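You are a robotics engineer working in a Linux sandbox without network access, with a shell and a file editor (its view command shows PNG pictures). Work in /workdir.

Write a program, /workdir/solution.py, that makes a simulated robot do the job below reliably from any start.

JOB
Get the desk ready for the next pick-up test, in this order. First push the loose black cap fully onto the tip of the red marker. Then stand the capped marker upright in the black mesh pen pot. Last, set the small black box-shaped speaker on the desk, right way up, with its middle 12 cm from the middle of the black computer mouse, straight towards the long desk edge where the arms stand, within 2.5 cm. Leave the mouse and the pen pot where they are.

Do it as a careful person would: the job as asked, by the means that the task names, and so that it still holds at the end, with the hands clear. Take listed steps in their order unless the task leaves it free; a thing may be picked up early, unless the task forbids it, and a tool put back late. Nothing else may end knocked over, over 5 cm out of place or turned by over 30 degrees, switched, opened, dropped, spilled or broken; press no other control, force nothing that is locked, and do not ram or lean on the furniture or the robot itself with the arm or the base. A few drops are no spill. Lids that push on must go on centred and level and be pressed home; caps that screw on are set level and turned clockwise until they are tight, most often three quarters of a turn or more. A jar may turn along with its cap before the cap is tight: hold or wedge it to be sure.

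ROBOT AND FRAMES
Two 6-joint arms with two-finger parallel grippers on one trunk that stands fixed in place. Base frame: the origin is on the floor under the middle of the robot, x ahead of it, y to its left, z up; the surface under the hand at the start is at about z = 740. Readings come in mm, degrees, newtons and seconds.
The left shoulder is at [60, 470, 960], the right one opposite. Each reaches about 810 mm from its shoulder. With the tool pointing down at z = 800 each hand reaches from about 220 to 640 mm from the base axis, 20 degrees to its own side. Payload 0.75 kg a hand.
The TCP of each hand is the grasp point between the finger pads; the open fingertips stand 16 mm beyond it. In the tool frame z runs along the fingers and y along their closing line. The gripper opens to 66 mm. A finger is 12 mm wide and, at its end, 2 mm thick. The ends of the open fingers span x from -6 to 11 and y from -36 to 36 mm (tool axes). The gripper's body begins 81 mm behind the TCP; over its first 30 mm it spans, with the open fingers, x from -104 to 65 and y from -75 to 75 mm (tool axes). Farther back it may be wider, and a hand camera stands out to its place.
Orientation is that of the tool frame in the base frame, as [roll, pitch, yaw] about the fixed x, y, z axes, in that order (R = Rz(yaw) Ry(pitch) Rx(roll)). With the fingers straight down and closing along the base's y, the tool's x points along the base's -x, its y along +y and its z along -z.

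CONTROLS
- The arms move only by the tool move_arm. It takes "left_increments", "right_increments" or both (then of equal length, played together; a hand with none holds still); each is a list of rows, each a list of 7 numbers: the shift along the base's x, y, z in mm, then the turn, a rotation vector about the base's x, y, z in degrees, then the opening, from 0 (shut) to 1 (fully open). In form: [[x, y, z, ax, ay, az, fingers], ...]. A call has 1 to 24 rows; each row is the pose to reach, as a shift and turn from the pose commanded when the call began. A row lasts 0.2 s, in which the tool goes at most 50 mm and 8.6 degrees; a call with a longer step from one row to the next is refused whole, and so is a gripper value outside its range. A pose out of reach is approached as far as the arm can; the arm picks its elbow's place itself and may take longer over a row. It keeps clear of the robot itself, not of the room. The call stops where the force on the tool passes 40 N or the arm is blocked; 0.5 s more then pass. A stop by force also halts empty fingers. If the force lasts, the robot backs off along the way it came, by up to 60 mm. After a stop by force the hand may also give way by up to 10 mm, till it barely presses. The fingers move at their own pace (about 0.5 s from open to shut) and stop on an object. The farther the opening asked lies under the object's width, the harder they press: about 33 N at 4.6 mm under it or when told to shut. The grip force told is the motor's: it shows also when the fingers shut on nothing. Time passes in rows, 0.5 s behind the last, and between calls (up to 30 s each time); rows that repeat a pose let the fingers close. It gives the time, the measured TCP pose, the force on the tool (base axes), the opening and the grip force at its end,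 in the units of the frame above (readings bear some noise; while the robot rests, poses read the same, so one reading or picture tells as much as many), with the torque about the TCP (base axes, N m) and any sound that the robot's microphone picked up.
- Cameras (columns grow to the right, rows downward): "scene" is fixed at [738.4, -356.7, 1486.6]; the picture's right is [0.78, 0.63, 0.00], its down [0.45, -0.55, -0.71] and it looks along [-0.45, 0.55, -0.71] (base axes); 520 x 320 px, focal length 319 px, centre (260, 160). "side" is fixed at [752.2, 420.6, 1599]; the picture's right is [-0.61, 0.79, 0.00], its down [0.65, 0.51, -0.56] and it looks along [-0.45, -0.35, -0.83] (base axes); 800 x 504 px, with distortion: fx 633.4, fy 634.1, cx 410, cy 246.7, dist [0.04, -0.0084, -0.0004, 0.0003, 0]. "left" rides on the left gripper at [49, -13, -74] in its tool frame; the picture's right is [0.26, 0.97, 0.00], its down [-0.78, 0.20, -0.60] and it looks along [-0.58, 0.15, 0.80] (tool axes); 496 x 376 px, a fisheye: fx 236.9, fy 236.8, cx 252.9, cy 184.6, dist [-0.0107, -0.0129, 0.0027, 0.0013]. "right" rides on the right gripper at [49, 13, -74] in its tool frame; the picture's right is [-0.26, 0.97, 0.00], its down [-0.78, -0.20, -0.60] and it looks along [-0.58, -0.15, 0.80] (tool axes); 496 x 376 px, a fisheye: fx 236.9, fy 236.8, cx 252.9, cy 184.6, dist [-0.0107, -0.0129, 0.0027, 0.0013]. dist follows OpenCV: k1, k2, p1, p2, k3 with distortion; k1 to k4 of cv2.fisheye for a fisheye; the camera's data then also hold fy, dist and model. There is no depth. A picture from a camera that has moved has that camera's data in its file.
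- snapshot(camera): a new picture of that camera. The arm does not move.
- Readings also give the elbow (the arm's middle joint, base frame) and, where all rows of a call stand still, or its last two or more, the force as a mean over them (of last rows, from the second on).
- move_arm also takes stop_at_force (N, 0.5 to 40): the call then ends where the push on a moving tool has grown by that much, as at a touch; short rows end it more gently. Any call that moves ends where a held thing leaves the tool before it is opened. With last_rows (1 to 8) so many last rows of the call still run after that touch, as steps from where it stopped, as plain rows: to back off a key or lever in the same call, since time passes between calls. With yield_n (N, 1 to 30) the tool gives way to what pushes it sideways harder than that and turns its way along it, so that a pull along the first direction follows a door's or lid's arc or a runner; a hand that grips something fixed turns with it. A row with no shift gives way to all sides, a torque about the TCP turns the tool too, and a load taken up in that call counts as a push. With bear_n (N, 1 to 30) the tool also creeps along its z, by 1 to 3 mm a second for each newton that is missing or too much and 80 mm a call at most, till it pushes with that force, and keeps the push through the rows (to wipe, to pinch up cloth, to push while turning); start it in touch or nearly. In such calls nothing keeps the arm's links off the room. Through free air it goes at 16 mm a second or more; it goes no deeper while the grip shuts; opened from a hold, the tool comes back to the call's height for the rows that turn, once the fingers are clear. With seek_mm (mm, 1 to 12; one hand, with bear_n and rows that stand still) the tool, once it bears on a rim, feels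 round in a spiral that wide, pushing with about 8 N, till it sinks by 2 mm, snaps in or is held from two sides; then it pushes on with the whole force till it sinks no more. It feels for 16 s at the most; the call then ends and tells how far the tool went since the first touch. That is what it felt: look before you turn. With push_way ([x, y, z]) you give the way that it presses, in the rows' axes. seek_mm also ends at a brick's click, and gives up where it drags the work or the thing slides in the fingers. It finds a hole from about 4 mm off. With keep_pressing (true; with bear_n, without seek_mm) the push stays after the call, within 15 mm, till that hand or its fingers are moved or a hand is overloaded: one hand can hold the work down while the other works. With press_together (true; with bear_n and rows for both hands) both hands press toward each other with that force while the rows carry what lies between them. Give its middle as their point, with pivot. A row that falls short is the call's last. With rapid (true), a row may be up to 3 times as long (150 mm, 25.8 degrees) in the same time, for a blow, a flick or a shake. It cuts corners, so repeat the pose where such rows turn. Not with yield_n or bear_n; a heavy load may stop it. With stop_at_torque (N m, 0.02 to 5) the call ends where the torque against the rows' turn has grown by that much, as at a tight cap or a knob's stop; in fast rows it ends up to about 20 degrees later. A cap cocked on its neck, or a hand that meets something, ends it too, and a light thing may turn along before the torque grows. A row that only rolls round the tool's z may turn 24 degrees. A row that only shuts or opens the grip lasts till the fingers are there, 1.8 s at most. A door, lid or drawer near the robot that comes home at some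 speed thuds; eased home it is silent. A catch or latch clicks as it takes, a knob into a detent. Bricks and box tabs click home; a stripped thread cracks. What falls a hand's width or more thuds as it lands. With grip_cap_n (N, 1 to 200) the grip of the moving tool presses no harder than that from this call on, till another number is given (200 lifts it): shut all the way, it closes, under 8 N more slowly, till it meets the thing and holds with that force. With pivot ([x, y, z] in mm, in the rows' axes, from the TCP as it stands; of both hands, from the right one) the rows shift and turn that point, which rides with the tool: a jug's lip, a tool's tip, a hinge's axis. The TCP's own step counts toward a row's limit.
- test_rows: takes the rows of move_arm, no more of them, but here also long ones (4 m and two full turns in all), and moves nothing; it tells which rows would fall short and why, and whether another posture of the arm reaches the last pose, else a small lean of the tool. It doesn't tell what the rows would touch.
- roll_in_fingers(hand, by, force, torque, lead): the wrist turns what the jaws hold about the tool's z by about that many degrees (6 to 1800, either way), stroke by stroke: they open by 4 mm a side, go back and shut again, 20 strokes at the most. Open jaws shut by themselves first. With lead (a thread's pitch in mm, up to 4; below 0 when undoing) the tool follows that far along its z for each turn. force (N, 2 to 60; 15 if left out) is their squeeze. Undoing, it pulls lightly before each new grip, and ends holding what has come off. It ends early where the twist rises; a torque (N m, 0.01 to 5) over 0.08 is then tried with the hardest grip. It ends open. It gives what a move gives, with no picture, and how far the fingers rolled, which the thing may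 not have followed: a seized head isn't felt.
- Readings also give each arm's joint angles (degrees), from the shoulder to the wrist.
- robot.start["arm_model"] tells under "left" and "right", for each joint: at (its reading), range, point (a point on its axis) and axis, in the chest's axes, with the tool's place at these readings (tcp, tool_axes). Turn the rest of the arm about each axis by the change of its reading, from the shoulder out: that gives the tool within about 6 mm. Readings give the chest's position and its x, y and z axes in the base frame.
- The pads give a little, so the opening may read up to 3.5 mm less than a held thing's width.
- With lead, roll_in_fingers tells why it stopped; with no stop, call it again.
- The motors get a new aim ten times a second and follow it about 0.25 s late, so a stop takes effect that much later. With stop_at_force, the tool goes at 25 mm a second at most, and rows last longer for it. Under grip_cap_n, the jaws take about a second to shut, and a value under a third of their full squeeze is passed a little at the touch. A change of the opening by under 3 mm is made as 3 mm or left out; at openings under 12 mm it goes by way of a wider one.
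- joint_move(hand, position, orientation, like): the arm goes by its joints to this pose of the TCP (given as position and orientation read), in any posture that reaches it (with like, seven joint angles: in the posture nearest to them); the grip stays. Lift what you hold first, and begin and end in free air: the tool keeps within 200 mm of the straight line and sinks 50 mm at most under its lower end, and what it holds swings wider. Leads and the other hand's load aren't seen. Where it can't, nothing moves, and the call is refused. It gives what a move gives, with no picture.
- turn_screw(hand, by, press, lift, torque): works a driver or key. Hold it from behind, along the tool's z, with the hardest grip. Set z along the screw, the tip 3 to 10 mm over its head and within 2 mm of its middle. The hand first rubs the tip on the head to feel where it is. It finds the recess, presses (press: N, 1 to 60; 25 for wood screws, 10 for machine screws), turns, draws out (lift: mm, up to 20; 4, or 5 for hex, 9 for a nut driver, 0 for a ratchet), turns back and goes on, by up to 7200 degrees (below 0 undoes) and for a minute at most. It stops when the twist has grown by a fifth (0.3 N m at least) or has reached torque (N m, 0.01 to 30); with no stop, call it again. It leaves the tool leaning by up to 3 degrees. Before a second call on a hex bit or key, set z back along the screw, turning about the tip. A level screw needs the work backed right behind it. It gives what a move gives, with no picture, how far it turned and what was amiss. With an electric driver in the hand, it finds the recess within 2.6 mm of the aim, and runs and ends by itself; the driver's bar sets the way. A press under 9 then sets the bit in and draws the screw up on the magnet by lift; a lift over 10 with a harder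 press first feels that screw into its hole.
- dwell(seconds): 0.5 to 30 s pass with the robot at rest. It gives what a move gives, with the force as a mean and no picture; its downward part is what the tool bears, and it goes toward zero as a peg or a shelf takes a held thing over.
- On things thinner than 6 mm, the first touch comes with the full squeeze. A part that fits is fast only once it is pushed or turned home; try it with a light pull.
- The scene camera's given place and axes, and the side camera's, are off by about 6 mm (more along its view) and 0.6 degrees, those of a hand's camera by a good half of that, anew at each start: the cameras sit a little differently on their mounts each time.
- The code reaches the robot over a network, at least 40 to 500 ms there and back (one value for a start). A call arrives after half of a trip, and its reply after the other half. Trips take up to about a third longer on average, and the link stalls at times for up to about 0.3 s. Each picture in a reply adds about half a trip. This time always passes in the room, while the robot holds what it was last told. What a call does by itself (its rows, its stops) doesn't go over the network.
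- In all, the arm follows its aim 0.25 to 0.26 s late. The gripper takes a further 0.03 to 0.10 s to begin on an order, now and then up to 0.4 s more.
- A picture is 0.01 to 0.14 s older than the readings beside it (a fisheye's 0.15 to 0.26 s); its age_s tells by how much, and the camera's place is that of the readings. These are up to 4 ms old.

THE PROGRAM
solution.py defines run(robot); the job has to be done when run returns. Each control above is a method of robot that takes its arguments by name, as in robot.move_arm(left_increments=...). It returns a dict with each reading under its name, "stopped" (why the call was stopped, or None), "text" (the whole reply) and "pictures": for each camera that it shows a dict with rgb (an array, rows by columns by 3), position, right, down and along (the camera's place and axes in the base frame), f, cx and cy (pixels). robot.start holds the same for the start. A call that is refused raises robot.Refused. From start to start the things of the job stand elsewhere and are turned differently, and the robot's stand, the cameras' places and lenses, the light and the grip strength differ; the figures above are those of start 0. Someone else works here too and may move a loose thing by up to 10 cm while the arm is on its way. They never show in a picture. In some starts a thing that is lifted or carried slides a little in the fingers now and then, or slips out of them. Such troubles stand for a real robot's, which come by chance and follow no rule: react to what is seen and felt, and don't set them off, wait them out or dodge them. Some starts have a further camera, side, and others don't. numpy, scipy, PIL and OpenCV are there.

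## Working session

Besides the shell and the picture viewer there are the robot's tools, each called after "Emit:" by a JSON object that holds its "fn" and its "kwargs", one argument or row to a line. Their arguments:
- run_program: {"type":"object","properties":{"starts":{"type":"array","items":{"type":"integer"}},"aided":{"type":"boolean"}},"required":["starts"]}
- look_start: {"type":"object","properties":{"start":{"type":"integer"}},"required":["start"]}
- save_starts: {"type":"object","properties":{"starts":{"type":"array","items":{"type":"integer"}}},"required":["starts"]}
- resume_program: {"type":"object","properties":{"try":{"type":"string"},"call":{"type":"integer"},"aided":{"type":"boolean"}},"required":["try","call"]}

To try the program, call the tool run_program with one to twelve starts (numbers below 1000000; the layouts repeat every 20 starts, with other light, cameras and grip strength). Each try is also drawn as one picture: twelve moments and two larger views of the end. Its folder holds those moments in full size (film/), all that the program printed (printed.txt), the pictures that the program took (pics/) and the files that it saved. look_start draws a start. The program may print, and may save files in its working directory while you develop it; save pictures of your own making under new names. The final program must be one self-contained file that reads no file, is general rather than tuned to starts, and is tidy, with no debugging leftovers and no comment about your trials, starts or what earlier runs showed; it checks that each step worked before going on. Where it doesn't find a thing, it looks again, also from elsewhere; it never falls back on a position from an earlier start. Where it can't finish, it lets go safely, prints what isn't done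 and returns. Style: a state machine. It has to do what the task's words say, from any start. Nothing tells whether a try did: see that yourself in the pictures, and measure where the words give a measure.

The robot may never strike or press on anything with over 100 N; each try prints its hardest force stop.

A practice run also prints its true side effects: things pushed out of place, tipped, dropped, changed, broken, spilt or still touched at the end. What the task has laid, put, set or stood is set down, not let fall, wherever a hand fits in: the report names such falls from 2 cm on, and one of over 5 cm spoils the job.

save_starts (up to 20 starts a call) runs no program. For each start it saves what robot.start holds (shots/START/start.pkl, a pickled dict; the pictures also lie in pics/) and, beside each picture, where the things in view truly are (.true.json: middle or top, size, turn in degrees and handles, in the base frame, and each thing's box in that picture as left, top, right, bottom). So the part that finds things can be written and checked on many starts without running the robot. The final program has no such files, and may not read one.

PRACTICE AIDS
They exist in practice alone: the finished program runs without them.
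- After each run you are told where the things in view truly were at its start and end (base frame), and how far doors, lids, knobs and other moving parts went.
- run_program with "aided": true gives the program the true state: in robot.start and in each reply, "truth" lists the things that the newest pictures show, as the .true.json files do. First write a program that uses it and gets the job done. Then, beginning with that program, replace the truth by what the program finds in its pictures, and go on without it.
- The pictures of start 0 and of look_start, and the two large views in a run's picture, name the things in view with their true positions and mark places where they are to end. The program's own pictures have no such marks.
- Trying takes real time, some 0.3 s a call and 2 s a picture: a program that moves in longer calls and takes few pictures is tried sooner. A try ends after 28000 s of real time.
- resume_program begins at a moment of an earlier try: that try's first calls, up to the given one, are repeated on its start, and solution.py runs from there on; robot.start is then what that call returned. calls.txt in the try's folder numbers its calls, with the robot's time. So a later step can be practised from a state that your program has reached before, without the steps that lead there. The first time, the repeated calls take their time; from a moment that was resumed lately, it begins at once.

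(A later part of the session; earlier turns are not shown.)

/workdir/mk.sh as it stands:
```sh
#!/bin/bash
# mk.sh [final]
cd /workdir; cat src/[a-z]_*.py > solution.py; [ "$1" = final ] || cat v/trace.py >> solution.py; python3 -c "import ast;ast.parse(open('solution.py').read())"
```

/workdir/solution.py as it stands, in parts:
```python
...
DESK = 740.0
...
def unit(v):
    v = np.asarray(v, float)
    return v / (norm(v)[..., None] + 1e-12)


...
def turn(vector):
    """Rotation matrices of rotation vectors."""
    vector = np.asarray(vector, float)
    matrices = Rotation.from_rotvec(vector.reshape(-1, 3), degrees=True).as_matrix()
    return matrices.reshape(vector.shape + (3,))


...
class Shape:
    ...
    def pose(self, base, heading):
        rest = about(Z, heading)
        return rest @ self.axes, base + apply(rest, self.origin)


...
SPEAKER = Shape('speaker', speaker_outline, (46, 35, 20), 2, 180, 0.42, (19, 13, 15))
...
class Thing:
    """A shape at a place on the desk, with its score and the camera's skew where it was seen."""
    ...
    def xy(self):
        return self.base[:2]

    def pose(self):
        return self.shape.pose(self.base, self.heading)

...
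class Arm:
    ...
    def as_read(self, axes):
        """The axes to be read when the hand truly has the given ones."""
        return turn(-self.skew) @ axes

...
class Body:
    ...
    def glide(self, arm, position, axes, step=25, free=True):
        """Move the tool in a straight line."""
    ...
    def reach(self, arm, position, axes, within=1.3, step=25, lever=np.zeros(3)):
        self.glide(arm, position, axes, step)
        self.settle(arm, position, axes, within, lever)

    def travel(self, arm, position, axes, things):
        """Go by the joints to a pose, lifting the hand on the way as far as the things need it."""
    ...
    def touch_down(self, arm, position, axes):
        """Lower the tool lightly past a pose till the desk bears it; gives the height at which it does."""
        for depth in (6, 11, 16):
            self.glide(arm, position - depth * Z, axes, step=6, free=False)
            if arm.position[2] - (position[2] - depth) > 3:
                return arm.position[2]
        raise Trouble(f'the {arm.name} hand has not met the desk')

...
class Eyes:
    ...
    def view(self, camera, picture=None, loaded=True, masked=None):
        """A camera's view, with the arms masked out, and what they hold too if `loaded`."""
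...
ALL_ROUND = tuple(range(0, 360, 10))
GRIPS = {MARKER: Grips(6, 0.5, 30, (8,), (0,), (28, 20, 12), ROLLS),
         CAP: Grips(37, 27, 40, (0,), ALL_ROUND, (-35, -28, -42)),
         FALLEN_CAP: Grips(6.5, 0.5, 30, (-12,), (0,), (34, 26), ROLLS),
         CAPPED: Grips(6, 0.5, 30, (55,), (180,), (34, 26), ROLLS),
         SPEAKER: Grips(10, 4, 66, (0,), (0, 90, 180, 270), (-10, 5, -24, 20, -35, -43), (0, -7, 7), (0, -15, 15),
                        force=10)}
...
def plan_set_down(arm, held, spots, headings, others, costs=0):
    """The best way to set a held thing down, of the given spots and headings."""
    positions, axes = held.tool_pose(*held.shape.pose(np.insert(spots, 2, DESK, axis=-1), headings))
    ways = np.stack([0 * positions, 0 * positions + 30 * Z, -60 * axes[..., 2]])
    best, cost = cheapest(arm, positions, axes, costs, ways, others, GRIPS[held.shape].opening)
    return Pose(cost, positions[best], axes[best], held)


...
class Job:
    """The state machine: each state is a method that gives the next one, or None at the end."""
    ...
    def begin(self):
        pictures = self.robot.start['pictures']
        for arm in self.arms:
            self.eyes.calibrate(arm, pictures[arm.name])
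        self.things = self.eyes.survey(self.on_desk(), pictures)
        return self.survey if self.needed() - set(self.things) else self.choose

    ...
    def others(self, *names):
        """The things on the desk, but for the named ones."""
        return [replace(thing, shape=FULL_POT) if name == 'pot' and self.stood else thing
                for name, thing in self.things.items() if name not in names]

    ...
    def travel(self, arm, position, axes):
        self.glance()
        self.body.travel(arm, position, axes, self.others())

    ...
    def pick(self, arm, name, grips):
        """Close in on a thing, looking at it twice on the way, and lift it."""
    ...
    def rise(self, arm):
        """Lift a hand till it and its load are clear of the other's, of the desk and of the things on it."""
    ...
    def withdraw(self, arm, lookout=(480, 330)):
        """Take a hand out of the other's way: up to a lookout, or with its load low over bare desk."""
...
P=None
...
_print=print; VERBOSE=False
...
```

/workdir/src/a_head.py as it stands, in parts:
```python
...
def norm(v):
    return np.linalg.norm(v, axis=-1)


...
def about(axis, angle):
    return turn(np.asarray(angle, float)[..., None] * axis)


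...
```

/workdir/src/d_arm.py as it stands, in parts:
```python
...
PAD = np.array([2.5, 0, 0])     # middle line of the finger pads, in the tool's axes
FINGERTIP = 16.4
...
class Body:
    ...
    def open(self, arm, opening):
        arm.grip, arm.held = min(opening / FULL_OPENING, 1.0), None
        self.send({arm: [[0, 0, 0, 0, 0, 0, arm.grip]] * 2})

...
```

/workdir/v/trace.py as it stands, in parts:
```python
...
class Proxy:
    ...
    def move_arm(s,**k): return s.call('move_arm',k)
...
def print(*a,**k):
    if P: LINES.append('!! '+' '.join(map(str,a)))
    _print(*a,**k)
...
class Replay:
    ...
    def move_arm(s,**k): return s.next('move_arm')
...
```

```bash
cd /workdir; cat > v/sp.py <<'EOF'
# sp.py RUN...: speaker relative to the tool around every shut/open
import sys,glob,pickle,numpy as np
from scipy.spatial.transform import Rotation as Ro
np.set_printoptions(precision=1,suppress=True)
for run in sys.argv[1:]:
  for d in sorted(glob.glob(f'runs/{run}*')):
    log=pickle.load(open(d+'/log.pkl','rb')); S=None; hot=0; out=[]
    g={'left':1,'right':1}
    for i,(n,k,r) in enumerate(log):
        for t in r.get('truth') or []:
            if 'speaker' in t['name']: S=t
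        if n!='move_arm': continue
        for h in g:
            if h+'_increments' in k:
                v=k[h+'_increments'][-1][6]; p=np.array(r[h+'_position']); R=Ro.from_euler('xyz',r[h+'_orientation'],degrees=True).as_matrix()
                rel=(np.array(S['centre'])-p)@R
                if np.linalg.norm(rel)<45 and v!=g[h]: hot=2
                if hot: hot-=1; print(d[5:],i,h[0],'grip',v,'open',r[h+'_opening'],'F',r[h+'_grip_force'],'rel',rel,'c',S['centre'],'yaw',S['yaw'],'up',R[2]*10,'tcp z',p[2])
                g[h]=v
EOF
python3 v/sp.py 018_start5 018_start8 018_start1 018_start9 017_start6| cut -c1-190
```

```text
018_start5 753 r grip 0.0 open 45.3 F 8.5 rel [ 7.1 -4.8 14.2] c [579.0, 0.0, 750.0] yaw -26.0 up [-5.6 -1.2 -8.2] tcp z 765.0
018_start5 754 r grip 0.0 open 45.3 F 9.5 rel [ 7.3 -3.8 14. ] c [575.0, -4.0, 755.0] yaw -26.0 up [-5.4 -1.2 -8.4] tcp z 770.2
018_start5 769 r grip 1.0 open 66.0 F 0.1 rel [ 3.   2.6 16.6] c [528.0, -97.0, 750.0] yaw -101.0 up [-5.8 -0.1 -8.2] tcp z 765.3
018_start5 770 r grip 1.0 open 66.0 F 0.0 rel [ 3.8  4.2 16.6] c [496.0, -89.0, 795.0] yaw -101.0 up [-5.7 -0.2 -8.2] tcp z 810.9
018_start8 276 l grip 0.0 open 33.6 F 9.7 rel [ 5.2 -7.8 14.1] c [598.0, 150.0, 750.0] yaw 114.0 up [-7.2 -0.3 -7. ] tcp z 763.3
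018_start8 277 l grip 0.0 open 33.6 F 9.8 rel [ 4.9 -8.3 13.5] c [598.0, 150.0, 774.0] yaw 115.0 up [-7.2 -0.3 -7. ] tcp z 786.7
018_start8 294 l grip 1.0 open 65.8 F 0.1 rel [  7.8 -26.1  12.1] c [358.0, -163.0, 750.0] yaw 122.0 up [-7.1 -0.4 -7. ] tcp z 763.0
018_start8 295 l grip 1.0 open 65.8 F 0.1 rel [  9.6 -26.5  68.8] c [358.0, -163.0, 750.0] yaw 122.0 up [-7.1 -0.3 -7. ] tcp z 804.2
018_start8 329 r grip 0.0 open 32.5 F 9.4 rel [ 1.  -1.   7.5] c [356.0, -164.0, 750.0] yaw 122.0 up [-1.   0.1 -9.9] tcp z 757.6
018_start8 330 r grip 0.0 open 32.5 F 9.6 rel [ 0.6 -0.5  7.3] c [357.0, -163.0, 776.0] yaw 122.0 up [ -1.    0.1 -10. ] tcp z 783.3
018_start8 345 r grip 1.0 open 65.5 F 0.0 rel [ 9.5 -1.8  7.5] c [375.0, -145.0, 750.0] yaw -38.0 up [-2.2 -0.3 -9.7] tcp z 759.4
018_start8 346 r grip 1.0 open 65.5 F 0.1 rel [ 7.6 -0.3 64.5] c [375.0, -145.0, 750.0] yaw -38.0 up [-2.2 -0.3 -9.7] tcp z 814.5
018_start1 187 l grip 0.0 open 36.0 F 8.3 rel [ 3.2 11.5 14.1] c [647.0, 120.0, 750.0] yaw 170.0 up [-6.1 -0.9 -7.9] tcp z 764.1
018_start1 188 l grip 0.0 open 34.0 F 8.8 rel [ 3.2 10.8 14.6] c [643.0, 122.0, 765.0] yaw 171.0 up [-5.9 -1.  -8. ] tcp z 779.7
018_start1 205 l grip 1.0 open 66.0 F 0.0 rel [ 2.8 12.6 15.4] c [399.0, -76.0, 750.0] yaw 152.0 up [-6.1  0.4 -7.9] tcp z 763.4
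018_start1 206 l grip 1.0 open 66.0 F 0.1 rel [ 3.9 12.2 71.4] c [399.0, -76.0, 750.0] yaw 152.0 up [-6.1  0.5 -7.9] tcp z 808.4
018_start1 246 r grip 0.0 open 32.5 F 8.0 rel [9.  2.8 9.7] c [397.0, -79.0, 750.0] yaw 151.0 up [-1.1  0.  -9.9] tcp z 760.6
018_start1 247 r grip 0.0 open 32.5 F 8.3 rel [8.8 2.7 9.2] c [398.0, -78.0, 777.0] yaw 151.0 up [-1.1  0.1 -9.9] tcp z 787.1
018_start1 261 r grip 1.0 open 66.0 F 0.0 rel [  7.9 -13.6   8.8] c [380.0, -100.0, 750.0] yaw 163.0 up [-1.1  0.4 -9.9] tcp z 760.1
018_start1 262 r grip 1.0 open 66.0 F 0.0 rel [  9.9 -11.5  67. ] c [380.0, -96.0, 750.0] yaw 165.0 up [-1.1  0.3 -9.9] tcp z 818.0
018_start9 182 r grip 0.0 open 36.0 F 8.8 rel [-2.5 -2.1 17.4] c [574.0, -68.0, 750.0] yaw -165.0 up [-6.6 -1.3 -7.4] tcp z 760.9
018_start9 183 r grip 0.0 open 34.4 F 7.6 rel [-1.5 -1.7 17.9] c [571.0, -71.0, 770.0] yaw -166.0 up [-6.5 -1.5 -7.5] tcp z 782.2
018_start9 196 r grip 1.0 open 66.0 F 0.1 rel [-5.   0.8 18.2] c [507.0, -148.0, 750.0] yaw 153.0 up [-6.7 -0.1 -7.4] tcp z 760.2
018_start9 197 r grip 1.0 open 66.0 F 0.1 rel [-4.   1.9 74.8] c [507.0, -148.0, 750.0] yaw 153.0 up [-6.7 -0.2 -7.5] tcp z 803.1
017_start6 107 l grip 0.0 open 33.1 F 27.4 rel [ 3.5 -5.  13. ] c [495.0, 215.0, 751.0] yaw 103.0 up [-7.1 -0.1 -7.1] tcp z 762.6
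017_start6 108 l grip 0.0 open 33.1 F 26.9 rel [ 4.1 -4.2 12.6] c [496.0, 216.0, 778.0] yaw 103.0 up [-7.  -0.1 -7.1] tcp z 789.8
017_start6 122 l grip 1.0 open 65.9 F 0.0 rel [ 2.9 -4.3 11.6] c [525.0, -60.0, 750.0] yaw 118.0 up [-7.1 -0.3 -7.1] tcp z 760.1
017_start6 123 l grip 1.0 open 65.9 F 0.1 rel [-5.3 -3.4 49.1] c [525.0, -60.0, 750.0] yaw 118.0 up [-7.  -0.3 -7.2] tcp z 781.4
```

```bash
cd /workdir; cat > dev/x4.py <<'EOF'
def exp(j):
    j.begin(); b=j.body; arm=j.arms[0]; rng=np.random.default_rng(int(j.things['mouse'].xy[0]))
    j.eyes.cameras=['left']; j.withdraw(j.arms[1])
    def glance(): j.eyes.views={'left':j.eyes.view('left')}
    j.travel=lambda a,p,x:b.travel(a,p,x,j.others()); j.glance=glance
    tr=lambda:(np.array(P.T['small speaker']['centre']),P.T['small speaker']['yaw'])
    for n in range(28):
        pitch=[-10,-38][n%2]; side=[(0,180),(90,270)][n//2%2]; clear=[4,0.5][n//4%2]; force=[10,200][n//8%2]
        c,y=tr(); j.things['speaker']=Thing(SPEAKER,np.r_[c[:2],DESK],y)
        g=replace(GRIPS[SPEAKER],pitches=(pitch,),headings=side,clear=clear,force=force)
        try:
            j.pick(arm,'speaker',g); w=arm.opening; held=arm.held
            spot=np.array([480,150.]); pose=plan_set_down(arm,held,np.tile(spot,(36,1)),np.array(ALL_ROUND),j.others(),np.tile([0,0,0],12)+rng.random(36)*3+ (0 if n%2 else 0))
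            b.travel(arm,pose.position+20*Z,arm.as_read(pose.axes),j.others()); b.reach(arm,pose.position+10*Z,arm.as_read(pose.axes),within=2)
            axes=arm.as_read(pose.axes); h=b.touch_down(arm,pose.position,axes); b.glide(arm,np.append(pose.position[:2],h),axes,free=False)
            c0,y0=tr(); b.open(arm,66); c1,y1=tr(); b.glide(arm,arm.position+10*Z,arm.axes,step=5); c2,_=tr()
            _print(f'{n} p{pitch} w{w:.1f} cl{clear} f{force} touch{h-pose.position[2]:.0f} z{c0[2]-750:.0f} drag {(c1-c0)@arm.axes[:,1]:.0f} rise {c2[2]-750:.0f}')
            if c2[2]>753:
                for name,d,r in (('down',-12*Z,0*Z),('y+',8*arm.axes[:,1],0*Z),('y-',-16*arm.axes[:,1],0*Z),('x+',10*unit(arm.axes[:,0]*[1,1,0]),0*Z),('x-',-20*unit(arm.axes[:,0]*[1,1,0]),0*Z),('roll+',0*Z,10*unit(arm.axes[:,0]*[1,1,0])),('roll-',0*Z,-20*unit(arm.axes[:,0]*[1,1,0]))):
                    b.glide(arm,arm.position+d,turn(r)@arm.axes,step=5,free=False); p=arm.position
                    b.glide(arm,p+10*Z,arm.axes,step=5); z=tr()[0][2]; _print('     ',name,z-750)
                    if z<752: break
                    b.glide(arm,p-1*Z,arm.axes,step=5,free=False)
            b.glide(arm,arm.position-50*arm.axes[:,2],arm.axes)
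        except Trouble as e:
            _print(n,pitch,side,e)
            if arm.held: return
            j.rise(arm)
Job.run=exp
EOF
./mk.sh; cat dev/x4.py >> solution.py
```

```text
(no output)
```

Emit:
{"fn": "run_program", "kwargs": {
  "starts": [7,6],
  "aided": true
}}

```text
start 7: the program ran to its end; ended at 593 s after 367 calls; force stops 0; side effects: speaker tipped; picture: runs/019_start7/film.png
truly, at the start (base frame, mm): red marker middle [413.0, 0.0, 746.0], turned -90.0 degrees; pen pot middle [355.0, 294.0, 789.0], turned 42.0 degrees; small speaker middle [521.0, 143.0, 750.0], turned 22.0 degrees; desk top [595.0, -350.0, 740.0], turned -90.0 degrees; computer mouse middle [452.0, -123.0, 760.0], turned -89.0 degrees; main mouse button middle [478.0, -110.0, 763.0], turned to -0.0 degrees (shut 0.0, open 2.0); scroll wheel middle [483.0, -122.0, 761.0], turned to -0.0 degrees (shut 0.0, open 360.0); menu mouse button middle [482.0, -135.0, 762.0], turned to -0.0 degrees (shut 0.0, open 2.0); red marker cap middle [500.0, -20.0, 765.0], turned -90.0 degrees; small usb plug middle [592.0, -362.0, 772.0], turned -2.0 degrees; mouse mat middle [520.0, 320.0, 742.0], turned -87.0 degrees; usb cable middle [665.0, -235.0, 747.0]
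truly, at the end (base frame, mm): red marker middle [413.0, 0.0, 746.0], turned -90.0 degrees; pen pot middle [355.0, 294.0, 789.0], turned 42.0 degrees; small speaker middle [482.0, 145.0, 750.0], turned 90.0 degrees; desk top [595.0, -350.0, 740.0], turned -90.0 degrees; computer mouse middle [452.0, -123.0, 760.0], turned -89.0 degrees; red marker cap middle [500.0, -20.0, 765.0], turned -90.0 degrees; mouse mat middle [520.0, 320.0, 742.0], turned -87.0 degrees; main mouse button middle [478.0, -110.0, 763.0], turned to -0.0 degrees (shut 0.0, open 2.0); scroll wheel middle [483.0, -122.0, 761.0], turned to -0.0 degrees (shut 0.0, open 360.0); menu mouse button middle [482.0, -135.0, 762.0], turned to -0.0 degrees (shut 0.0, open 2.0); fn key middle [821.0, 153.0, 760.0], slid to -0.0 (shut 0.0, open 2.0); ctrl key middle [821.0, 175.0, 760.0], slid to -0.0 (shut 0.0, open 2.0); menu key middle [822.0, 134.0, 760.0], slid to -0.0 (shut 0.0, open 2.0); alt key middle [822.0, 115.0, 760.0], slid to -0.0 (shut 0.0, open 2.0); second charger bay middle [746.0, 380.0, 757.0], slid to -0.0 (shut 0.0, open 0.0); space key middle [823.0, 51.0, 760.0], slid to -0.0 (shut 0.0, open 2.0)
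truly, parts that move: main mouse button turns from 0 (shut) to 2 (open) degrees: -0 at the start, -0 to -0 on the way, -0 at the end; scroll wheel turns from 0 (shut) to 360 (open) degrees: -0 at the start, -0 to -0 on the way, -0 at the end; menu mouse button turns from 0 (shut) to 2 (open) degrees: -0 at the start, -0 to -0 on the way, -0 at the end; fn key slides from 0 (shut) to 2 (open) mm: -0 at the start, -0 to -0 on the way, -0 at the end; menu key slides from 0 (shut) to 2 (open) mm: -0 at the start, -0 to -0 on the way, -0 at the end; ctrl key slides from 0 (shut) to 2 (open) mm: -0 at the start, -0 to -0 on the way, -0 at the end; alt key slides from 0 (shut) to 2 (open) mm: -0 at the start, -0 to -0 on the way, -0 at the end; space key slides from 0 (shut) to 2 (open) mm: -0 at the start, -0 to -0 on the way, -0 at the end
0 -10 (0, 180) the speaker has slipped out of the left hand
1 p-38 w34.3 cl4 f10 touch-0 z0 drag -0 rise 0
2 p-10 w42.4 cl4 f10 touch-1 z0 drag 0 rise 0
3 p-38 w44.3 cl4 f10 touch2 z0 drag 11 rise 0
4 p-10 w31.6 cl0.5 f10 touch2 z0 drag -1 rise 0
5 p-38 w34.3 cl0.5 f10 touch-2 z0 drag -1 rise 0
6 p-10 w43.4 cl0.5 f10 touch4 z0 drag 0 rise 0
7 p-38 w45.8 cl0.5 f10 touch2 z0 drag -1 rise 0
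8 p-10 w31.1 cl4 f200 touch0 z1 drag -0 rise 0
9 p-38 w33.7 cl4 f200 touch3 z2 drag -16 rise 10
      down 12.0
      y+ 18.0
      y- 19.0
      x+ 22.0
      x- 25.0
      roll+ 34.0
      roll- 35.0
10 -10 (90, 270) the fingers have not closed properly on the speaker
11 p-38 w43.7 cl4 f200 touch4 z0 drag -1 rise 0
12 p-10 w31.2 cl0.5 f200 touch3 z2 drag 1 rise 0
13 p-38 w33.8 cl0.5 f200 touch-4 z0 drag 1 rise 0
14 p-10 w41.9 cl0.5 f200 touch2 z0 drag -1 rise 0
15 p-38 w45.1 cl0.5 f200 touch3 z0 drag -0 rise 0
16 p-10 w31.9 cl4 f10 touch1 z0 drag 0 rise 0
17 p-38 w34.3 cl4 f10 touch-1 z0 drag 0 rise 0
18 -10 (90, 270) stopped in row 4 (left hand): the held thing left the tool; the commanded pose is now the measured one
368 calls, picks ['speaker', 'speaker', 'speaker', 'speaker', 'speaker', 'speaker', 'speaker', 'speaker', 'speaker', 'speaker', 'speaker', 'speaker', 'speaker', 'speaker', 'speaker', 'speaker', 'speaker', 'speaker', 'speaker'] pecks 0

start 6: the program ran to its end; ended at 581 s after 379 calls; force stops 0; side effects: none; picture: runs/019_start6/film.png
truly, at the start (base frame, mm): red marker middle [413.0, 50.0, 746.0], turned -90.0 degrees; pen pot middle [291.0, 280.0, 789.0], turned -48.0 degrees; small speaker middle [495.0, 214.0, 750.0], turned 103.0 degrees; desk top [595.0, -300.0, 740.0], turned -90.0 degrees; computer mouse middle [641.0, -59.0, 760.0], turned -89.0 degrees; red marker cap middle [500.0, 30.0, 765.0], turned -90.0 degrees; main mouse button middle [667.0, -45.0, 763.0], turned to -0.0 degrees (shut 0.0, open 2.0); mouse mat middle [520.0, 370.0, 742.0], turned -87.0 degrees; menu mouse button middle [671.0, -70.0, 762.0], turned to -0.0 degrees (shut 0.0, open 2.0); scroll wheel middle [672.0, -57.0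, 761.0], turned to -0.0 degrees (shut 0.0, open 360.0); small usb plug middle [592.0, -312.0, 772.0], turned -2.0 degrees; usb cable middle [665.0, -185.0, 747.0]
truly, at the end (base frame, mm): red marker middle [413.0, 50.0, 746.0], turned -90.0 degrees; pen pot middle [291.0, 280.0, 789.0], turned -48.0 degrees; small speaker middle [478.0, 149.0, 750.0], turned 62.0 degrees; desk top [595.0, -300.0, 740.0], turned -90.0 degrees; computer mouse middle [641.0, -59.0, 760.0], turned -89.0 degrees; red marker cap middle [500.0, 30.0, 765.0], turned -90.0 degrees; mouse mat middle [520.0, 370.0, 742.0], turned -87.0 degrees; main mouse button middle [667.0, -45.0, 763.0], turned to -0.0 degrees (shut 0.0, open 2.0); scroll wheel middle [672.0, -57.0, 761.0], turned to -0.0 degrees (shut 0.0, open 360.0); menu mouse button middle [671.0, -70.0, 762.0], turned to -0.0 degrees (shut 0.0, open 2.0); alt key middle [822.0, 165.0, 760.0], slid to -0.0 (shut 0.0, open 2.0); menu key middle [822.0, 184.0, 760.0], slid to -0.0 (shut 0.0, open 2.0); fn key middle [821.0, 203.0, 760.0], slid to -0.0 (shut 0.0, open 2.0); space key middle [823.0, 101.0, 760.0], slid to -0.0 (shut 0.0, open 2.0); ctrl key middle [821.0, 224.0, 760.0], slid to -0.0 (shut 0.0, open 2.0); laptop middle [827.0, 93.0, 750.0], turned -89.0 degrees
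truly, parts that move: main mouse button turns from 0 (shut) to 2 (open) degrees: -0 at the start, -0 to -0 on the way, -0 at the end; menu mouse button turns from 0 (shut) to 2 (open) degrees: -0 at the start, -0 to -0 on the way, -0 at the end; scroll wheel turns from 0 (shut) to 360 (open) degrees: -0 at the start, -0 to -0 on the way, -0 at the end; board usb socket slides from 0 (shut) to 0 (open) mm: 0 at the start, 0 to 0 on the way, 0 at the end; board power socket slides from 0 (shut) to 0 (open) mm: 0 at the start, 0 to 0 on the way, 0 at the end; second charger bay slides from 0 (shut) to 0 (open) mm: -0 at the start, -0 to -0 on the way, -0 at the end; ctrl key slides from 0 (shut) to 2 (open) mm: -0 at the start, -0 to -0 on the way, -0 at the end; fn key slides from 0 (shut) to 2 (open) mm: -0 at the start, -0 to -0 on the way, -0 at the end
0 p-10 w32.8 cl4 f10 touch-0 z0 drag 0 rise 0
1 p-38 w34.3 cl4 f10 touch3 z0 drag 0 rise 0
2 p-10 w43.7 cl4 f10 touch-1 z0 drag -9 rise 1
3 p-38 w45.6 cl4 f10 touch3 z0 drag 0 rise 0
4 p-10 w33.5 cl0.5 f10 touch0 z0 drag -0 rise 0
5 p-38 w33.5 cl0.5 f10 touch3 z0 drag 0 rise 0
6 p-10 w44.5 cl0.5 f10 touch-1 z0 drag 0 rise 0
7 p-38 w45.6 cl0.5 f10 touch7 z0 drag -1 rise 0
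8 p-10 w32.0 cl4 f200 touch-2 z0 drag -3 rise 0
9 p-38 w33.9 cl4 f200 touch5 z0 drag 0 rise 0
10 p-10 w43.3 cl4 f200 touch-0 z0 drag 0 rise 0
11 p-38 w44.5 cl4 f200 touch2 z0 drag -0 rise 0
12 p-10 w33.1 cl0.5 f200 touch-0 z0 drag 0 rise 0
13 p-38 w33.5 cl0.5 f200 touch3 z0 drag 0 rise 0
14 p-10 w43.7 cl0.5 f200 touch2 z0 drag -1 rise 0
15 p-38 w44.5 cl0.5 f200 touch4 z0 drag -0 rise 0
16 p-10 w32.8 cl4 f10 touch0 z0 drag -0 rise 0
17 p-38 w33.5 cl4 f10 touch0 z0 drag 0 rise 0
18 -10 (90, 270) stopped in row 4 (left hand): the held thing left the tool; the commanded pose is now the measured one
380 calls, picks ['speaker', 'speaker', 'speaker', 'speaker', 'speaker', 'speaker', 'speaker', 'speaker', 'speaker', 'speaker', 'speaker', 'speaker', 'speaker', 'speaker', 'speaker', 'speaker', 'speaker', 'speaker', 'speaker'] pecks 0
```

```bash
cd /workdir; python3 v/sp.py 019_start7 | sed -n '37,46p' | cut -c1-170; cat > solution.py <<'EOF'
import numpy as np
def run(robot):
    r=robot.start
    c=lambda r:[t['centre'] for t in r.get('truth') or [] if 'speaker' in t['name']]
    h='left' if r['left_position'][2]<r['right_position'][2] else 'right'
    def mv(rows,**k):
        r=robot.move_arm(**{h+'_increments':rows},**k); print(rows[-1],r[h+'_position'],r[h+'_opening'],r[h+'_wrist_force'],c(r)); return r
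    print(r[h+'_position'],c(r))
    up=lambda d,g:mv([[0,0,d*k/4,0,0,0,g] for k in (1,2,3,4,4)])
    up(-22,1); up(34,1); up(-34,1)
    mv([[0]*7]*6,grip_cap_n=15); mv([[0]*6+[1]]*3); up(34,1)
EOF
```

```text
019_start7 179 l grip 1.0 open 65.9 F 0.1 rel [  4.4 -20.2  12.1] c [462.0, 155.0, 753.0] yaw 79.0 up [-6.4  0.5 -7.7] tcp z 766.2
019_start7 180 l grip 1.0 open 66.0 F 0.1 rel [  4.5 -19.8  12.3] c [462.0, 155.0, 760.0] yaw 79.0 up [-6.4  0.5 -7.7] tcp z 773.3
019_start7 215 l grip 0.0 open 32.6 F 33.2 rel [ 7.3  3.2 13.4] c [465.0, 155.0, 750.0] yaw 164.0 up [-2.9 -1.1 -9.5] tcp z 765.2
019_start7 216 l grip 1.0 open 65.7 F 0.0 rel [ 6.8  2.9 13.8] c [466.0, 155.0, 750.0] yaw 164.0 up [-2.9 -1.  -9.5] tcp z 765.4
019_start7 217 l grip 1.0 open 65.7 F 0.0 rel [19.1  6.4 51. ] c [466.0, 155.0, 750.0] yaw 164.0 up [-2.9 -1.  -9.5] tcp z 804.7
019_start7 228 l grip 0.0 open 43.7 F 33.3 rel [ 4.  -4.2 14. ] c [465.0, 155.0, 750.0] yaw 164.0 up [-6.4  0.4 -7.7] tcp z 763.5
019_start7 229 l grip 0.0 open 43.7 F 33.6 rel [ 4.4 -4.5 14.6] c [464.0, 154.0, 773.0] yaw 164.0 up [-6.4  0.4 -7.7] tcp z 787.2
019_start7 236 l grip 1.0 open 65.8 F 0.0 rel [ 5.5 -3.7 16.3] c [477.0, 150.0, 750.0] yaw 159.0 up [-6.4  0.6 -7.7] tcp z 766.3
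019_start7 237 l grip 1.0 open 65.8 F 0.1 rel [10.1 -3.6 21.6] c [477.0, 150.0, 750.0] yaw 159.0 up [-6.4  0.6 -7.7] tcp z 773.3
019_start7 249 l grip 0.0 open 31.2 F 33.3 rel [ 5.4  3.3 10.6] c [478.0, 151.0, 751.0] yaw 159.0 up [-2.  -0.3 -9.8] tcp z 762.6
```

Emit:
{"fn": "resume_program", "kwargs": {
  "try": "017_start5",
  "call": 118,
  "aided": true
}}

```text
start 5: the program ran to its end; ended at 249 s after 6 calls; force stops 0; side effects: speaker is still touched; picture: runs/020_start5/film.png
truly, at the start (base frame, mm): red marker middle [413.0, -50.0, 746.0], turned -90.0 degrees; pen pot middle [375.0, 90.0, 789.0], turned -26.0 degrees; small speaker middle [578.0, 1.0, 750.0], turned -27.0 degrees; desk top [595.0, -400.0, 740.0], turned -90.0 degrees; computer mouse middle [640.0, -104.0, 760.0], turned -89.0 degrees; red marker cap middle [500.0, -70.0, 765.0], turned -90.0 degrees; mouse mat middle [520.0, 270.0, 742.0], turned -87.0 degrees
truly, at the end (base frame, mm): red marker middle [385.0, 69.0, 807.0], turned 110.0 degrees; pen pot middle [375.0, 90.0, 789.0], turned -26.0 degrees; small speaker middle [527.0, -104.0, 759.0], turned -103.0 degrees; desk top [595.0, -400.0, 740.0], turned -90.0 degrees; computer mouse middle [640.0, -104.0, 760.0], turned -89.0 degrees; main mouse button middle [666.0, -90.0, 763.0], turned to -0.0 degrees (shut 0.0, open 2.0); menu mouse button middle [670.0, -115.0, 762.0], turned to -0.0 degrees (shut 0.0, open 2.0); scroll wheel middle [671.0, -102.0, 761.0], turned to -0.0 degrees (shut 0.0, open 360.0); usb cable middle [665.0, -285.0, 747.0]; red marker cap middle [387.0, 60.0, 856.0], turned -164.0 degrees; small usb plug middle [592.0, -412.0, 772.0], turned -2.0 degrees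; second ctrl key middle [825.0, -82.0, 760.0], slid to -0.0 (shut 0.0, open 2.0); second alt key middle [825.0, -63.0, 760.0], slid to -0.0 (shut 0.0, open 2.0); page up key middle [829.0, -101.0, 760.0], slid to -0.0 (shut 0.0, open 2.0); space key middle [823.0, 1.0, 760.0], slid to -0.0 (shut 0.0, open 2.0); laptop middle [827.0, -7.0, 750.0], turned -89.0 degrees
truly, parts that move: main mouse button turns from 0 (shut) to 2 (open) degrees: -0 at the start, -0 to -0 on the way, -0 at the end; menu mouse button turns from 0 (shut) to 2 (open) degrees: -0 at the start, -0 to -0 on the way, -0 at the end; scroll wheel turns from 0 (shut) to 360 (open) degrees: -0 at the start, -0 to -0 on the way, -0 at the end; board usb socket slides from 0 (shut) to 0 (open) mm: 0 at the start, 0 to 0 on the way, 0 at the end; second alt key slides from 0 (shut) to 2 (open) mm: -0 at the start, -0 to -0 on the way, -0 at the end; second ctrl key slides from 0 (shut) to 2 (open) mm: -0 at the start, -0 to -0 on the way, -0 at the end; space key slides from 0 (shut) to 2 (open) mm: -0 at the start, -0 to -0 on the way, -0 at the end; board power socket slides from 0 (shut) to 0 (open) mm: 0 at the start, 0 to 0 on the way, 0 at the end
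[520.2, -102.5, 769.5] [[530.0, -101.0, 752.0]]
[0, 0, -22.0, 0, 0, 0, 1] [522.5, -99.9, 765.8] 66.0 [-10.2, -11.4, 7.3] [[532.0, -99.0, 751.0]]
[0, 0, 34.0, 0, 0, 0, 1] [519.3, -103.6, 774.9] 66.0 [11.8, 13.0, -9.5] [[529.0, -102.0, 759.0]]
[0, 0, -34.0, 0, 0, 0, 1] [521.8, -100.4, 765.1] 66.0 [-10.2, -11.0, 7.8] [[532.0, -100.0, 750.0]]
[0, 0, 0, 0, 0, 0, 0] [523.0, -98.3, 765.0] 45.1 [-5.9, -8.5, 5.0] [[531.0, -108.0, 750.0]]
[0, 0, 0, 0, 0, 0, 1] [523.1, -98.3, 765.1] 66.0 [-0.8, -1.9, -0.5] [[533.0, -98.0, 750.0]]
[0, 0, 34.0, 0, 0, 0, 1] [517.5, -105.5, 774.1] 66.0 [8.8, 10.4, -10.5] [[527.0, -104.0, 759.0]]
```

```bash
cd /workdir; cat > dev/x4.py <<'EOF'
def exp(j):
    j.begin(); b=j.body; arm=j.arms[0]; rng=np.random.default_rng(int(j.things['mouse'].xy[0])); out=[]
    j.eyes.cameras=['left']; j.withdraw(j.arms[1])
    def glance(): j.eyes.views={'left':j.eyes.view('left')}
    j.travel=lambda a,p,x:b.travel(a,p,x,j.others()); j.glance=glance
    tr=lambda:(np.array(P.T['small speaker']['centre']),P.T['small speaker']['yaw'])
    for n in range(48):
        pitch=[-10,-28,-43][n%3]; side=[(0,180),(90,270)][n//3%2]; clear=0.5 if n<30 else 4; force=[15,200][n//6%2]
        if clear>1: pitch=-37
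        c,y=tr(); j.things['speaker']=Thing(SPEAKER,np.r_[c[:2],DESK],y)
        g=replace(GRIPS[SPEAKER],pitches=(pitch,),headings=side,clear=clear,force=force,rolls=(0,))
        try:
            j.pick(arm,'speaker',g); w=arm.opening; held=arm.held
            spot=np.array([480 if pitch==-10 else 540,150.]); pose=plan_set_down(arm,held,np.tile(spot,(36,1)),np.array(ALL_ROUND),j.others(),rng.random(36)*3)
            b.travel(arm,pose.position+20*Z,arm.as_read(pose.axes),j.others()); b.reach(arm,pose.position+10*Z,arm.as_read(pose.axes),within=2)
            axes=arm.as_read(pose.axes); h=b.touch_down(arm,pose.position,axes); b.glide(arm,np.append(pose.position[:2],h),axes,free=False)
            c0,y0=tr(); b.open(arm,66); c1,y1=tr(); low=arm.position; b.glide(arm,arm.position+12*Z,arm.axes,step=5); c2,_=tr()
            drag=(c1-c0)@arm.axes[:,1]
            out.append(f'p{pitch}w{w:.0f}'+(f'[cl{clear} f{force} drag{drag:.0f} rise{c2[2]-750:.0f}]' if abs(drag)>2.5 or c2[2]>752 else ''))
            if c2[2]>753:
                tip=low+axes@(PAD+FINGERTIP*Z)
                for a in (15,-12,25):
                    ax=about(axes[:,1],a)@axes
                    b.glide(arm,low,axes,step=5,free=False); b.glide(arm,tip-ax@(PAD+FINGERTIP*Z)-2*Z,ax,free=False); b.glide(arm,low+12*Z,ax,step=5)
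                    z=tr()[0][2]; out.append(f'<pry{a} {z-750:.0f}>')
                    if z<752: break
            b.glide(arm,arm.position-50*arm.axes[:,2],arm.axes)
        except Trouble as e:
            out.append(f'{{{n} p{pitch} {side[0]} cl{clear} f{force} {str(e)[:30]}}}')
            if arm.held: b.open(arm,66)
            j.rise(arm)
    _print(' '.join(out)); JOB.picks=[]
Job.run=exp
EOF
./mk.sh; cat dev/x4.py >> solution.py
```

```text
(no output)
```

Emit:
{"fn": "run_program", "kwargs": {
  "starts": [7,6],
  "aided": true
}}

```text
start 7: the program ran to its end; ended at 1458 s after 885 calls; force stops 0; side effects: speaker tipped; picture: runs/021_start7/film.png
truly, at the start (base frame, mm): red marker middle [413.0, 0.0, 746.0], turned -90.0 degrees; pen pot middle [355.0, 294.0, 789.0], turned 42.0 degrees; small speaker middle [521.0, 143.0, 750.0], turned 22.0 degrees; desk top [595.0, -350.0, 740.0], turned -90.0 degrees; computer mouse middle [452.0, -123.0, 760.0], turned -89.0 degrees; main mouse button middle [478.0, -110.0, 763.0], turned to -0.0 degrees (shut 0.0, open 2.0); scroll wheel middle [483.0, -122.0, 761.0], turned to -0.0 degrees (shut 0.0, open 360.0); menu mouse button middle [482.0, -135.0, 762.0], turned to -0.0 degrees (shut 0.0, open 2.0); red marker cap middle [500.0, -20.0, 765.0], turned -90.0 degrees; small usb plug middle [592.0, -362.0, 772.0], turned -2.0 degrees; mouse mat middle [520.0, 320.0, 742.0], turned -87.0 degrees; usb cable middle [665.0, -235.0, 747.0]
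truly, at the end (base frame, mm): red marker middle [413.0, 0.0, 746.0], turned -90.0 degrees; pen pot middle [355.0, 294.0, 789.0], turned 42.0 degrees; small speaker middle [537.0, 147.0, 750.0], turned 19.0 degrees; desk top [595.0, -350.0, 740.0], turned -90.0 degrees; computer mouse middle [452.0, -123.0, 760.0], turned -89.0 degrees; mouse mat middle [520.0, 320.0, 742.0], turned -87.0 degrees; red marker cap middle [500.0, -20.0, 765.0], turned -90.0 degrees; main mouse button middle [478.0, -110.0, 763.0], turned to -0.0 degrees (shut 0.0, open 2.0); ctrl key middle [821.0, 175.0, 760.0], slid to -0.0 (shut 0.0, open 2.0); fn key middle [821.0, 153.0, 760.0], slid to -0.0 (shut 0.0, open 2.0); second charger bay middle [746.0, 380.0, 757.0], slid to -0.0 (shut 0.0, open 0.0); menu key middle [822.0, 134.0, 760.0], slid to -0.0 (shut 0.0, open 2.0); scroll wheel middle [483.0, -122.0, 761.0], turned to -0.0 degrees (shut 0.0, open 360.0); alt key middle [822.0, 115.0, 760.0], slid to -0.0 (shut 0.0, open 2.0); shift key middle [841.0, 165.0, 760.0], slid to -0.0 (shut 0.0, open 2.0); menu mouse button middle [482.0, -135.0, 762.0], turned to -0.0 degrees (shut 0.0, open 2.0)
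truly, parts that move: main mouse button turns from 0 (shut) to 2 (open) degrees: -0 at the start, -0 to -0 on the way, -0 at the end; scroll wheel turns from 0 (shut) to 360 (open) degrees: -0 at the start, -0 to -0 on the way, -0 at the end; menu mouse button turns from 0 (shut) to 2 (open) degrees: -0 at the start, -0 to -0 on the way, -0 at the end; fn key slides from 0 (shut) to 2 (open) mm: -0 at the start, -0 to -0 on the way, -0 at the end; menu key slides from 0 (shut) to 2 (open) mm: -0 at the start, -0 to -0 on the way, -0 at the end; ctrl key slides from 0 (shut) to 2 (open) mm: -0 at the start, -0 to -0 on the way, -0 at the end; alt key slides from 0 (shut) to 2 (open) mm: -0 at the start, -0 to -0 on the way, -0 at the end; space key slides from 0 (shut) to 2 (open) mm: -0 at the start, -0 to -0 on the way, -0 at the end
p-10w34 p-28w34[cl0.5 f15 drag-6 rise0] p-43w34 p-10w44 p-28w44 p-43w44 p-10w33 p-28w33 p-43w33 p-10w44 p-28w44 p-43w44 p-10w33 p-28w34 p-43w33 p-10w44 p-28w44 p-43w45 p-10w33 p-28w33 {20 p-43 0 cl0.5 f200 the speaker has slipped out of} p-10w46 p-28w44 p-43w44 {24 p-10 0 cl0.5 f15 stopped in row 6 (left hand): } {25 p-28 0 cl0.5 f15 the speaker has slipped out of} {26 p-43 0 cl0.5 f15 the speaker has slipped out of} {27 p-10 90 cl0.5 f15 the hand cannot get at the spe} {28 p-28 90 cl0.5 f15 the hand cannot get at the spe} {29 p-43 90 cl0.5 f15 the hand cannot get at the spe} p-37w34 p-37w32 p-37w33 p-37w45 p-37w45 {35 p-37 90 cl4 f200 the speaker has slipped out of} p-37w34 p-37w34 p-37w34 p-37w46 p-37w45 p-37w45 p-37w34 p-37w34 p-37w34 p-37w45 p-37w45 p-37w45
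886 calls, picks [] pecks 0

start 6: the program ran to its end; ended at 1614 s after 1012 calls; force stops 0; side effects: none; picture: runs/021_start6/film.png
truly, at the start (base frame, mm): red marker middle [413.0, 50.0, 746.0], turned -90.0 degrees; pen pot middle [291.0, 280.0, 789.0], turned -48.0 degrees; small speaker middle [495.0, 214.0, 750.0], turned 103.0 degrees; desk top [595.0, -300.0, 740.0], turned -90.0 degrees; computer mouse middle [641.0, -59.0, 760.0], turned -89.0 degrees; red marker cap middle [500.0, 30.0, 765.0], turned -90.0 degrees; main mouse button middle [667.0, -45.0, 763.0], turned to -0.0 degrees (shut 0.0, open 2.0); mouse mat middle [520.0, 370.0, 742.0], turned -87.0 degrees; menu mouse button middle [671.0, -70.0, 762.0], turned to -0.0 degrees (shut 0.0, open 2.0); scroll wheel middle [672.0, -57.0, 761.0], turned to -0.0 degrees (shut 0.0, open 360.0); small usb plug middle [592.0, -312.0, 772.0], turned -2.0 degrees; usb cable middle [665.0, -185.0, 747.0]
truly, at the end (base frame, mm): red marker middle [413.0, 50.0, 746.0], turned -90.0 degrees; pen pot middle [291.0, 280.0, 789.0], turned -48.0 degrees; small speaker middle [539.0, 146.0, 750.0], turned -48.0 degrees; desk top [595.0, -300.0, 740.0], turned -90.0 degrees; computer mouse middle [641.0, -59.0, 760.0], turned -89.0 degrees; red marker cap middle [500.0, 30.0, 765.0], turned -90.0 degrees; main mouse button middle [667.0, -45.0, 763.0], turned to -0.0 degrees (shut 0.0, open 2.0); scroll wheel middle [672.0, -57.0, 761.0], turned to -0.0 degrees (shut 0.0, open 360.0); menu mouse button middle [671.0, -70.0, 762.0], turned to -0.0 degrees (shut 0.0, open 2.0); mouse mat middle [520.0, 370.0, 742.0], turned -87.0 degrees; space key middle [823.0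, 101.0, 760.0], slid to -0.0 (shut 0.0, open 2.0); alt key middle [822.0, 165.0, 760.0], slid to -0.0 (shut 0.0, open 2.0); menu key middle [822.0, 184.0, 760.0], slid to -0.0 (shut 0.0, open 2.0); laptop middle [827.0, 93.0, 750.0], turned -89.0 degrees; fn key middle [821.0, 203.0, 760.0], slid to -0.0 (shut 0.0, open 2.0); second alt key middle [825.0, 37.0, 760.0], slid to -0.0 (shut 0.0, open 2.0)
truly, parts that move: main mouse button turns from 0 (shut) to 2 (open) degrees: -0 at the start, -0 to -0 on the way, -0 at the end; menu mouse button turns from 0 (shut) to 2 (open) degrees: -0 at the start, -0 to -0 on the way, -0 at the end; scroll wheel turns from 0 (shut) to 360 (open) degrees: -0 at the start, -0 to -0 on the way, -0 at the end; board usb socket slides from 0 (shut) to 0 (open) mm: 0 at the start, 0 to 0 on the way, 0 at the end; board power socket slides from 0 (shut) to 0 (open) mm: 0 at the start, 0 to 0 on the way, 0 at the end; second charger bay slides from 0 (shut) to 0 (open) mm: -0 at the start, -0 to -0 on the way, -0 at the end; ctrl key slides from 0 (shut) to 2 (open) mm: -0 at the start, -0 to -0 on the way, -0 at the end; fn key slides from 0 (shut) to 2 (open) mm: -0 at the start, -0 to -0 on the way, -0 at the end
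p-10w34 p-28w34[cl0.5 f15 drag16 rise0] p-43w34[cl0.5 f15 drag-16 rise5] <pry15 12> <pry-12 17> <pry25 11> {3 p-10 90 cl0.5 f15 the fingers have not closed pr} {4 p-28 90 cl0.5 f15 the fingers have not closed pr} p-43w44 p-10w33 p-28w33[cl0.5 f200 drag-16 rise0] p-43w33 p-10w44 p-28w44 p-43w44 p-10w33 p-28w34 p-43w34 p-10w44 p-28w44 p-43w44 p-10w33[cl0.5 f200 drag-6 rise0] p-28w33 p-43w33 p-10w44 p-28w44 p-43w44[cl0.5 f200 drag-9 rise0] p-10w32[cl0.5 f15 drag16 rise2] p-28w33 p-43w34 p-10w44 p-28w44 p-43w44 p-37w33 p-37w33 p-37w34 p-37w44 p-37w44 p-37w44 p-37w34 p-37w34 p-37w34 p-37w44[cl4 f15 drag3 rise0] p-37w46 p-37w44 p-37w34 p-37w33 p-37w34 p-37w44 p-37w44 p-37w44
1013 calls, picks [] pecks 0
```

```bash
cd /workdir; python3 - <<'EOF'
import sys,glob,pickle,numpy as np
from scipy.spatial.transform import Rotation as Ro
np.set_printoptions(precision=1,suppress=True)
for run in ('021_start7','019_start7','019_start6'):
    log=pickle.load(open(f'runs/{run}/log.pkl','rb')); rows=[]
    for i,(n,k,r) in enumerate(log):
        for t in r.get('truth') or []:
            if 'speaker' in t['name']: S=t
        if n=='move_arm' and 'left_increments' in k:
            p=np.array(r['left_position']); R=Ro.from_euler('xyz',r['left_orientation'],degrees=True).as_matrix()
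            rows.append((i,k['left_increments'][-1][6],r['left_opening'],r['left_grip_force'],((np.array(S['centre'])-p)@R).round(),S['centre'][2],p[2],S['size'],r['stopped'] and 'STOP',r.get('heard'),len(k['left_increments']),r['t']))
    for a,row in enumerate(rows):
        if row[1]==0 and (row[2]<20 or row[8]) and rows[a-1][2]>20:
            print(run); 
            for x in rows[a-2:a+1]: print('  ',*x)
print(S)
EOF
```

```text
021_start7
   423 0.0 33.1 32.7 [ 0. -0.  9.] 750.0 756.8 [46.0, 35.0, 20.0] None None 6 701.0
   424 0.0 33.1 32.6 [0. 0. 9.] 772.0 778.8 [46.0, 35.0, 20.0] None None 4 702.6
   425 0.0 0.0 26.5 [11. 11. 87.] 750.0 821.2 [46.0, 35.0, 20.0] STOP None 9 704.7
021_start7
   500 0.0 33.7 12.6 [6. 3. 7.] 750.0 757.5 [46.0, 35.0, 20.0] None None 6 845.0
   501 0.0 33.7 12.5 [6. 3. 7.] 767.0 774.5 [46.0, 35.0, 20.0] None None 7 847.1
   502 0.0 18.3 0.1 [-18. -69.  92.] 750.0 831.7 [46.0, 35.0, 20.0] STOP None 17 849.1
021_start7
   512 0.0 34.3 12.8 [ 1.  2. 12.] 750.0 760.7 [46.0, 35.0, 20.0] None None 6 870.6
   513 0.0 34.2 13.0 [ 1.  2. 11.] 760.0 770.2 [46.0, 35.0, 20.0] None None 13 873.9
   514 0.0 0.0 12.9 [35. 12. 69.] 750.0 827.1 [46.0, 35.0, 20.0] STOP None 24 877.1
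021_start7
   524 0.0 34.3 12.4 [ 7. -4.  9.] 750.0 761.9 [46.0, 35.0, 20.0] None None 6 899.3
   525 0.0 34.3 12.2 [ 8. -4.  9.] 750.0 762.3 [46.0, 35.0, 20.0] None None 13 902.6
   526 0.0 10.7 0.0 [21.  5. 69.] 750.0 814.1 [46.0, 35.0, 20.0] STOP None 13 904.9
021_start7
   646 1.0 66.0 0.1 [-4. -0. 11.] 750.0 756.9 [46.0, 35.0, 20.0] None None 2 1093.7
   647 0.0 45.1 32.9 [-4. -0. 12.] 750.0 757.5 [46.0, 35.0, 20.0] None None 6 1095.8
   648 0.0 0.0 24.5 [ 10. -11.  33.] 750.0 782.2 [46.0, 35.0, 20.0] STOP None 4 1098.0
019_start7
   11 0.0 33.7 9.4 [-1.  2.  7.] 750.0 757.2 [46.0, 35.0, 20.0] None None 6 31.7
   12 0.0 33.7 9.3 [-1.  2.  8.] 769.0 776.6 [46.0, 35.0, 20.0] None None 7 33.8
   13 0.0 9.9 0.0 [-6. -1. 85.] 750.0 831.9 [46.0, 35.0, 20.0] STOP None 15 36.3
019_start7
   365 1.0 66.0 0.0 [ 3.  1. 11.] 750.0 761.4 [46.0, 35.0, 20.0] None None 2 587.5
   366 0.0 43.7 9.1 [ 7.  3. 14.] 750.0 764.9 [46.0, 35.0, 20.0] None None 6 591.0
   367 0.0 29.6 0.2 [ 6. -1. 41.] 750.0 791.4 [46.0, 35.0, 20.0] STOP None 4 593.1
019_start6
   377 1.0 65.5 0.0 [ 3. -1. 12.] 750.0 762.3 [46.0, 35.0, 20.0] None None 2 575.6
   378 0.0 45.6 7.9 [ 4. -3. 13.] 750.0 763.8 [46.0, 35.0, 20.0] None None 6 578.9
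   379 0.0 27.7 0.0 [ 8. -1. 39.] 750.0 789.5 [46.0, 35.0, 20.0] STOP None 4 580.9
{'name': 'small speaker', 'centre': [478.0, 149.0, 750.0], 'size': [46.0, 35.0, 20.0], 'yaw': 62.0, 'tilt': 0, 'foot_top_z': [740.0, 759.0]}
```

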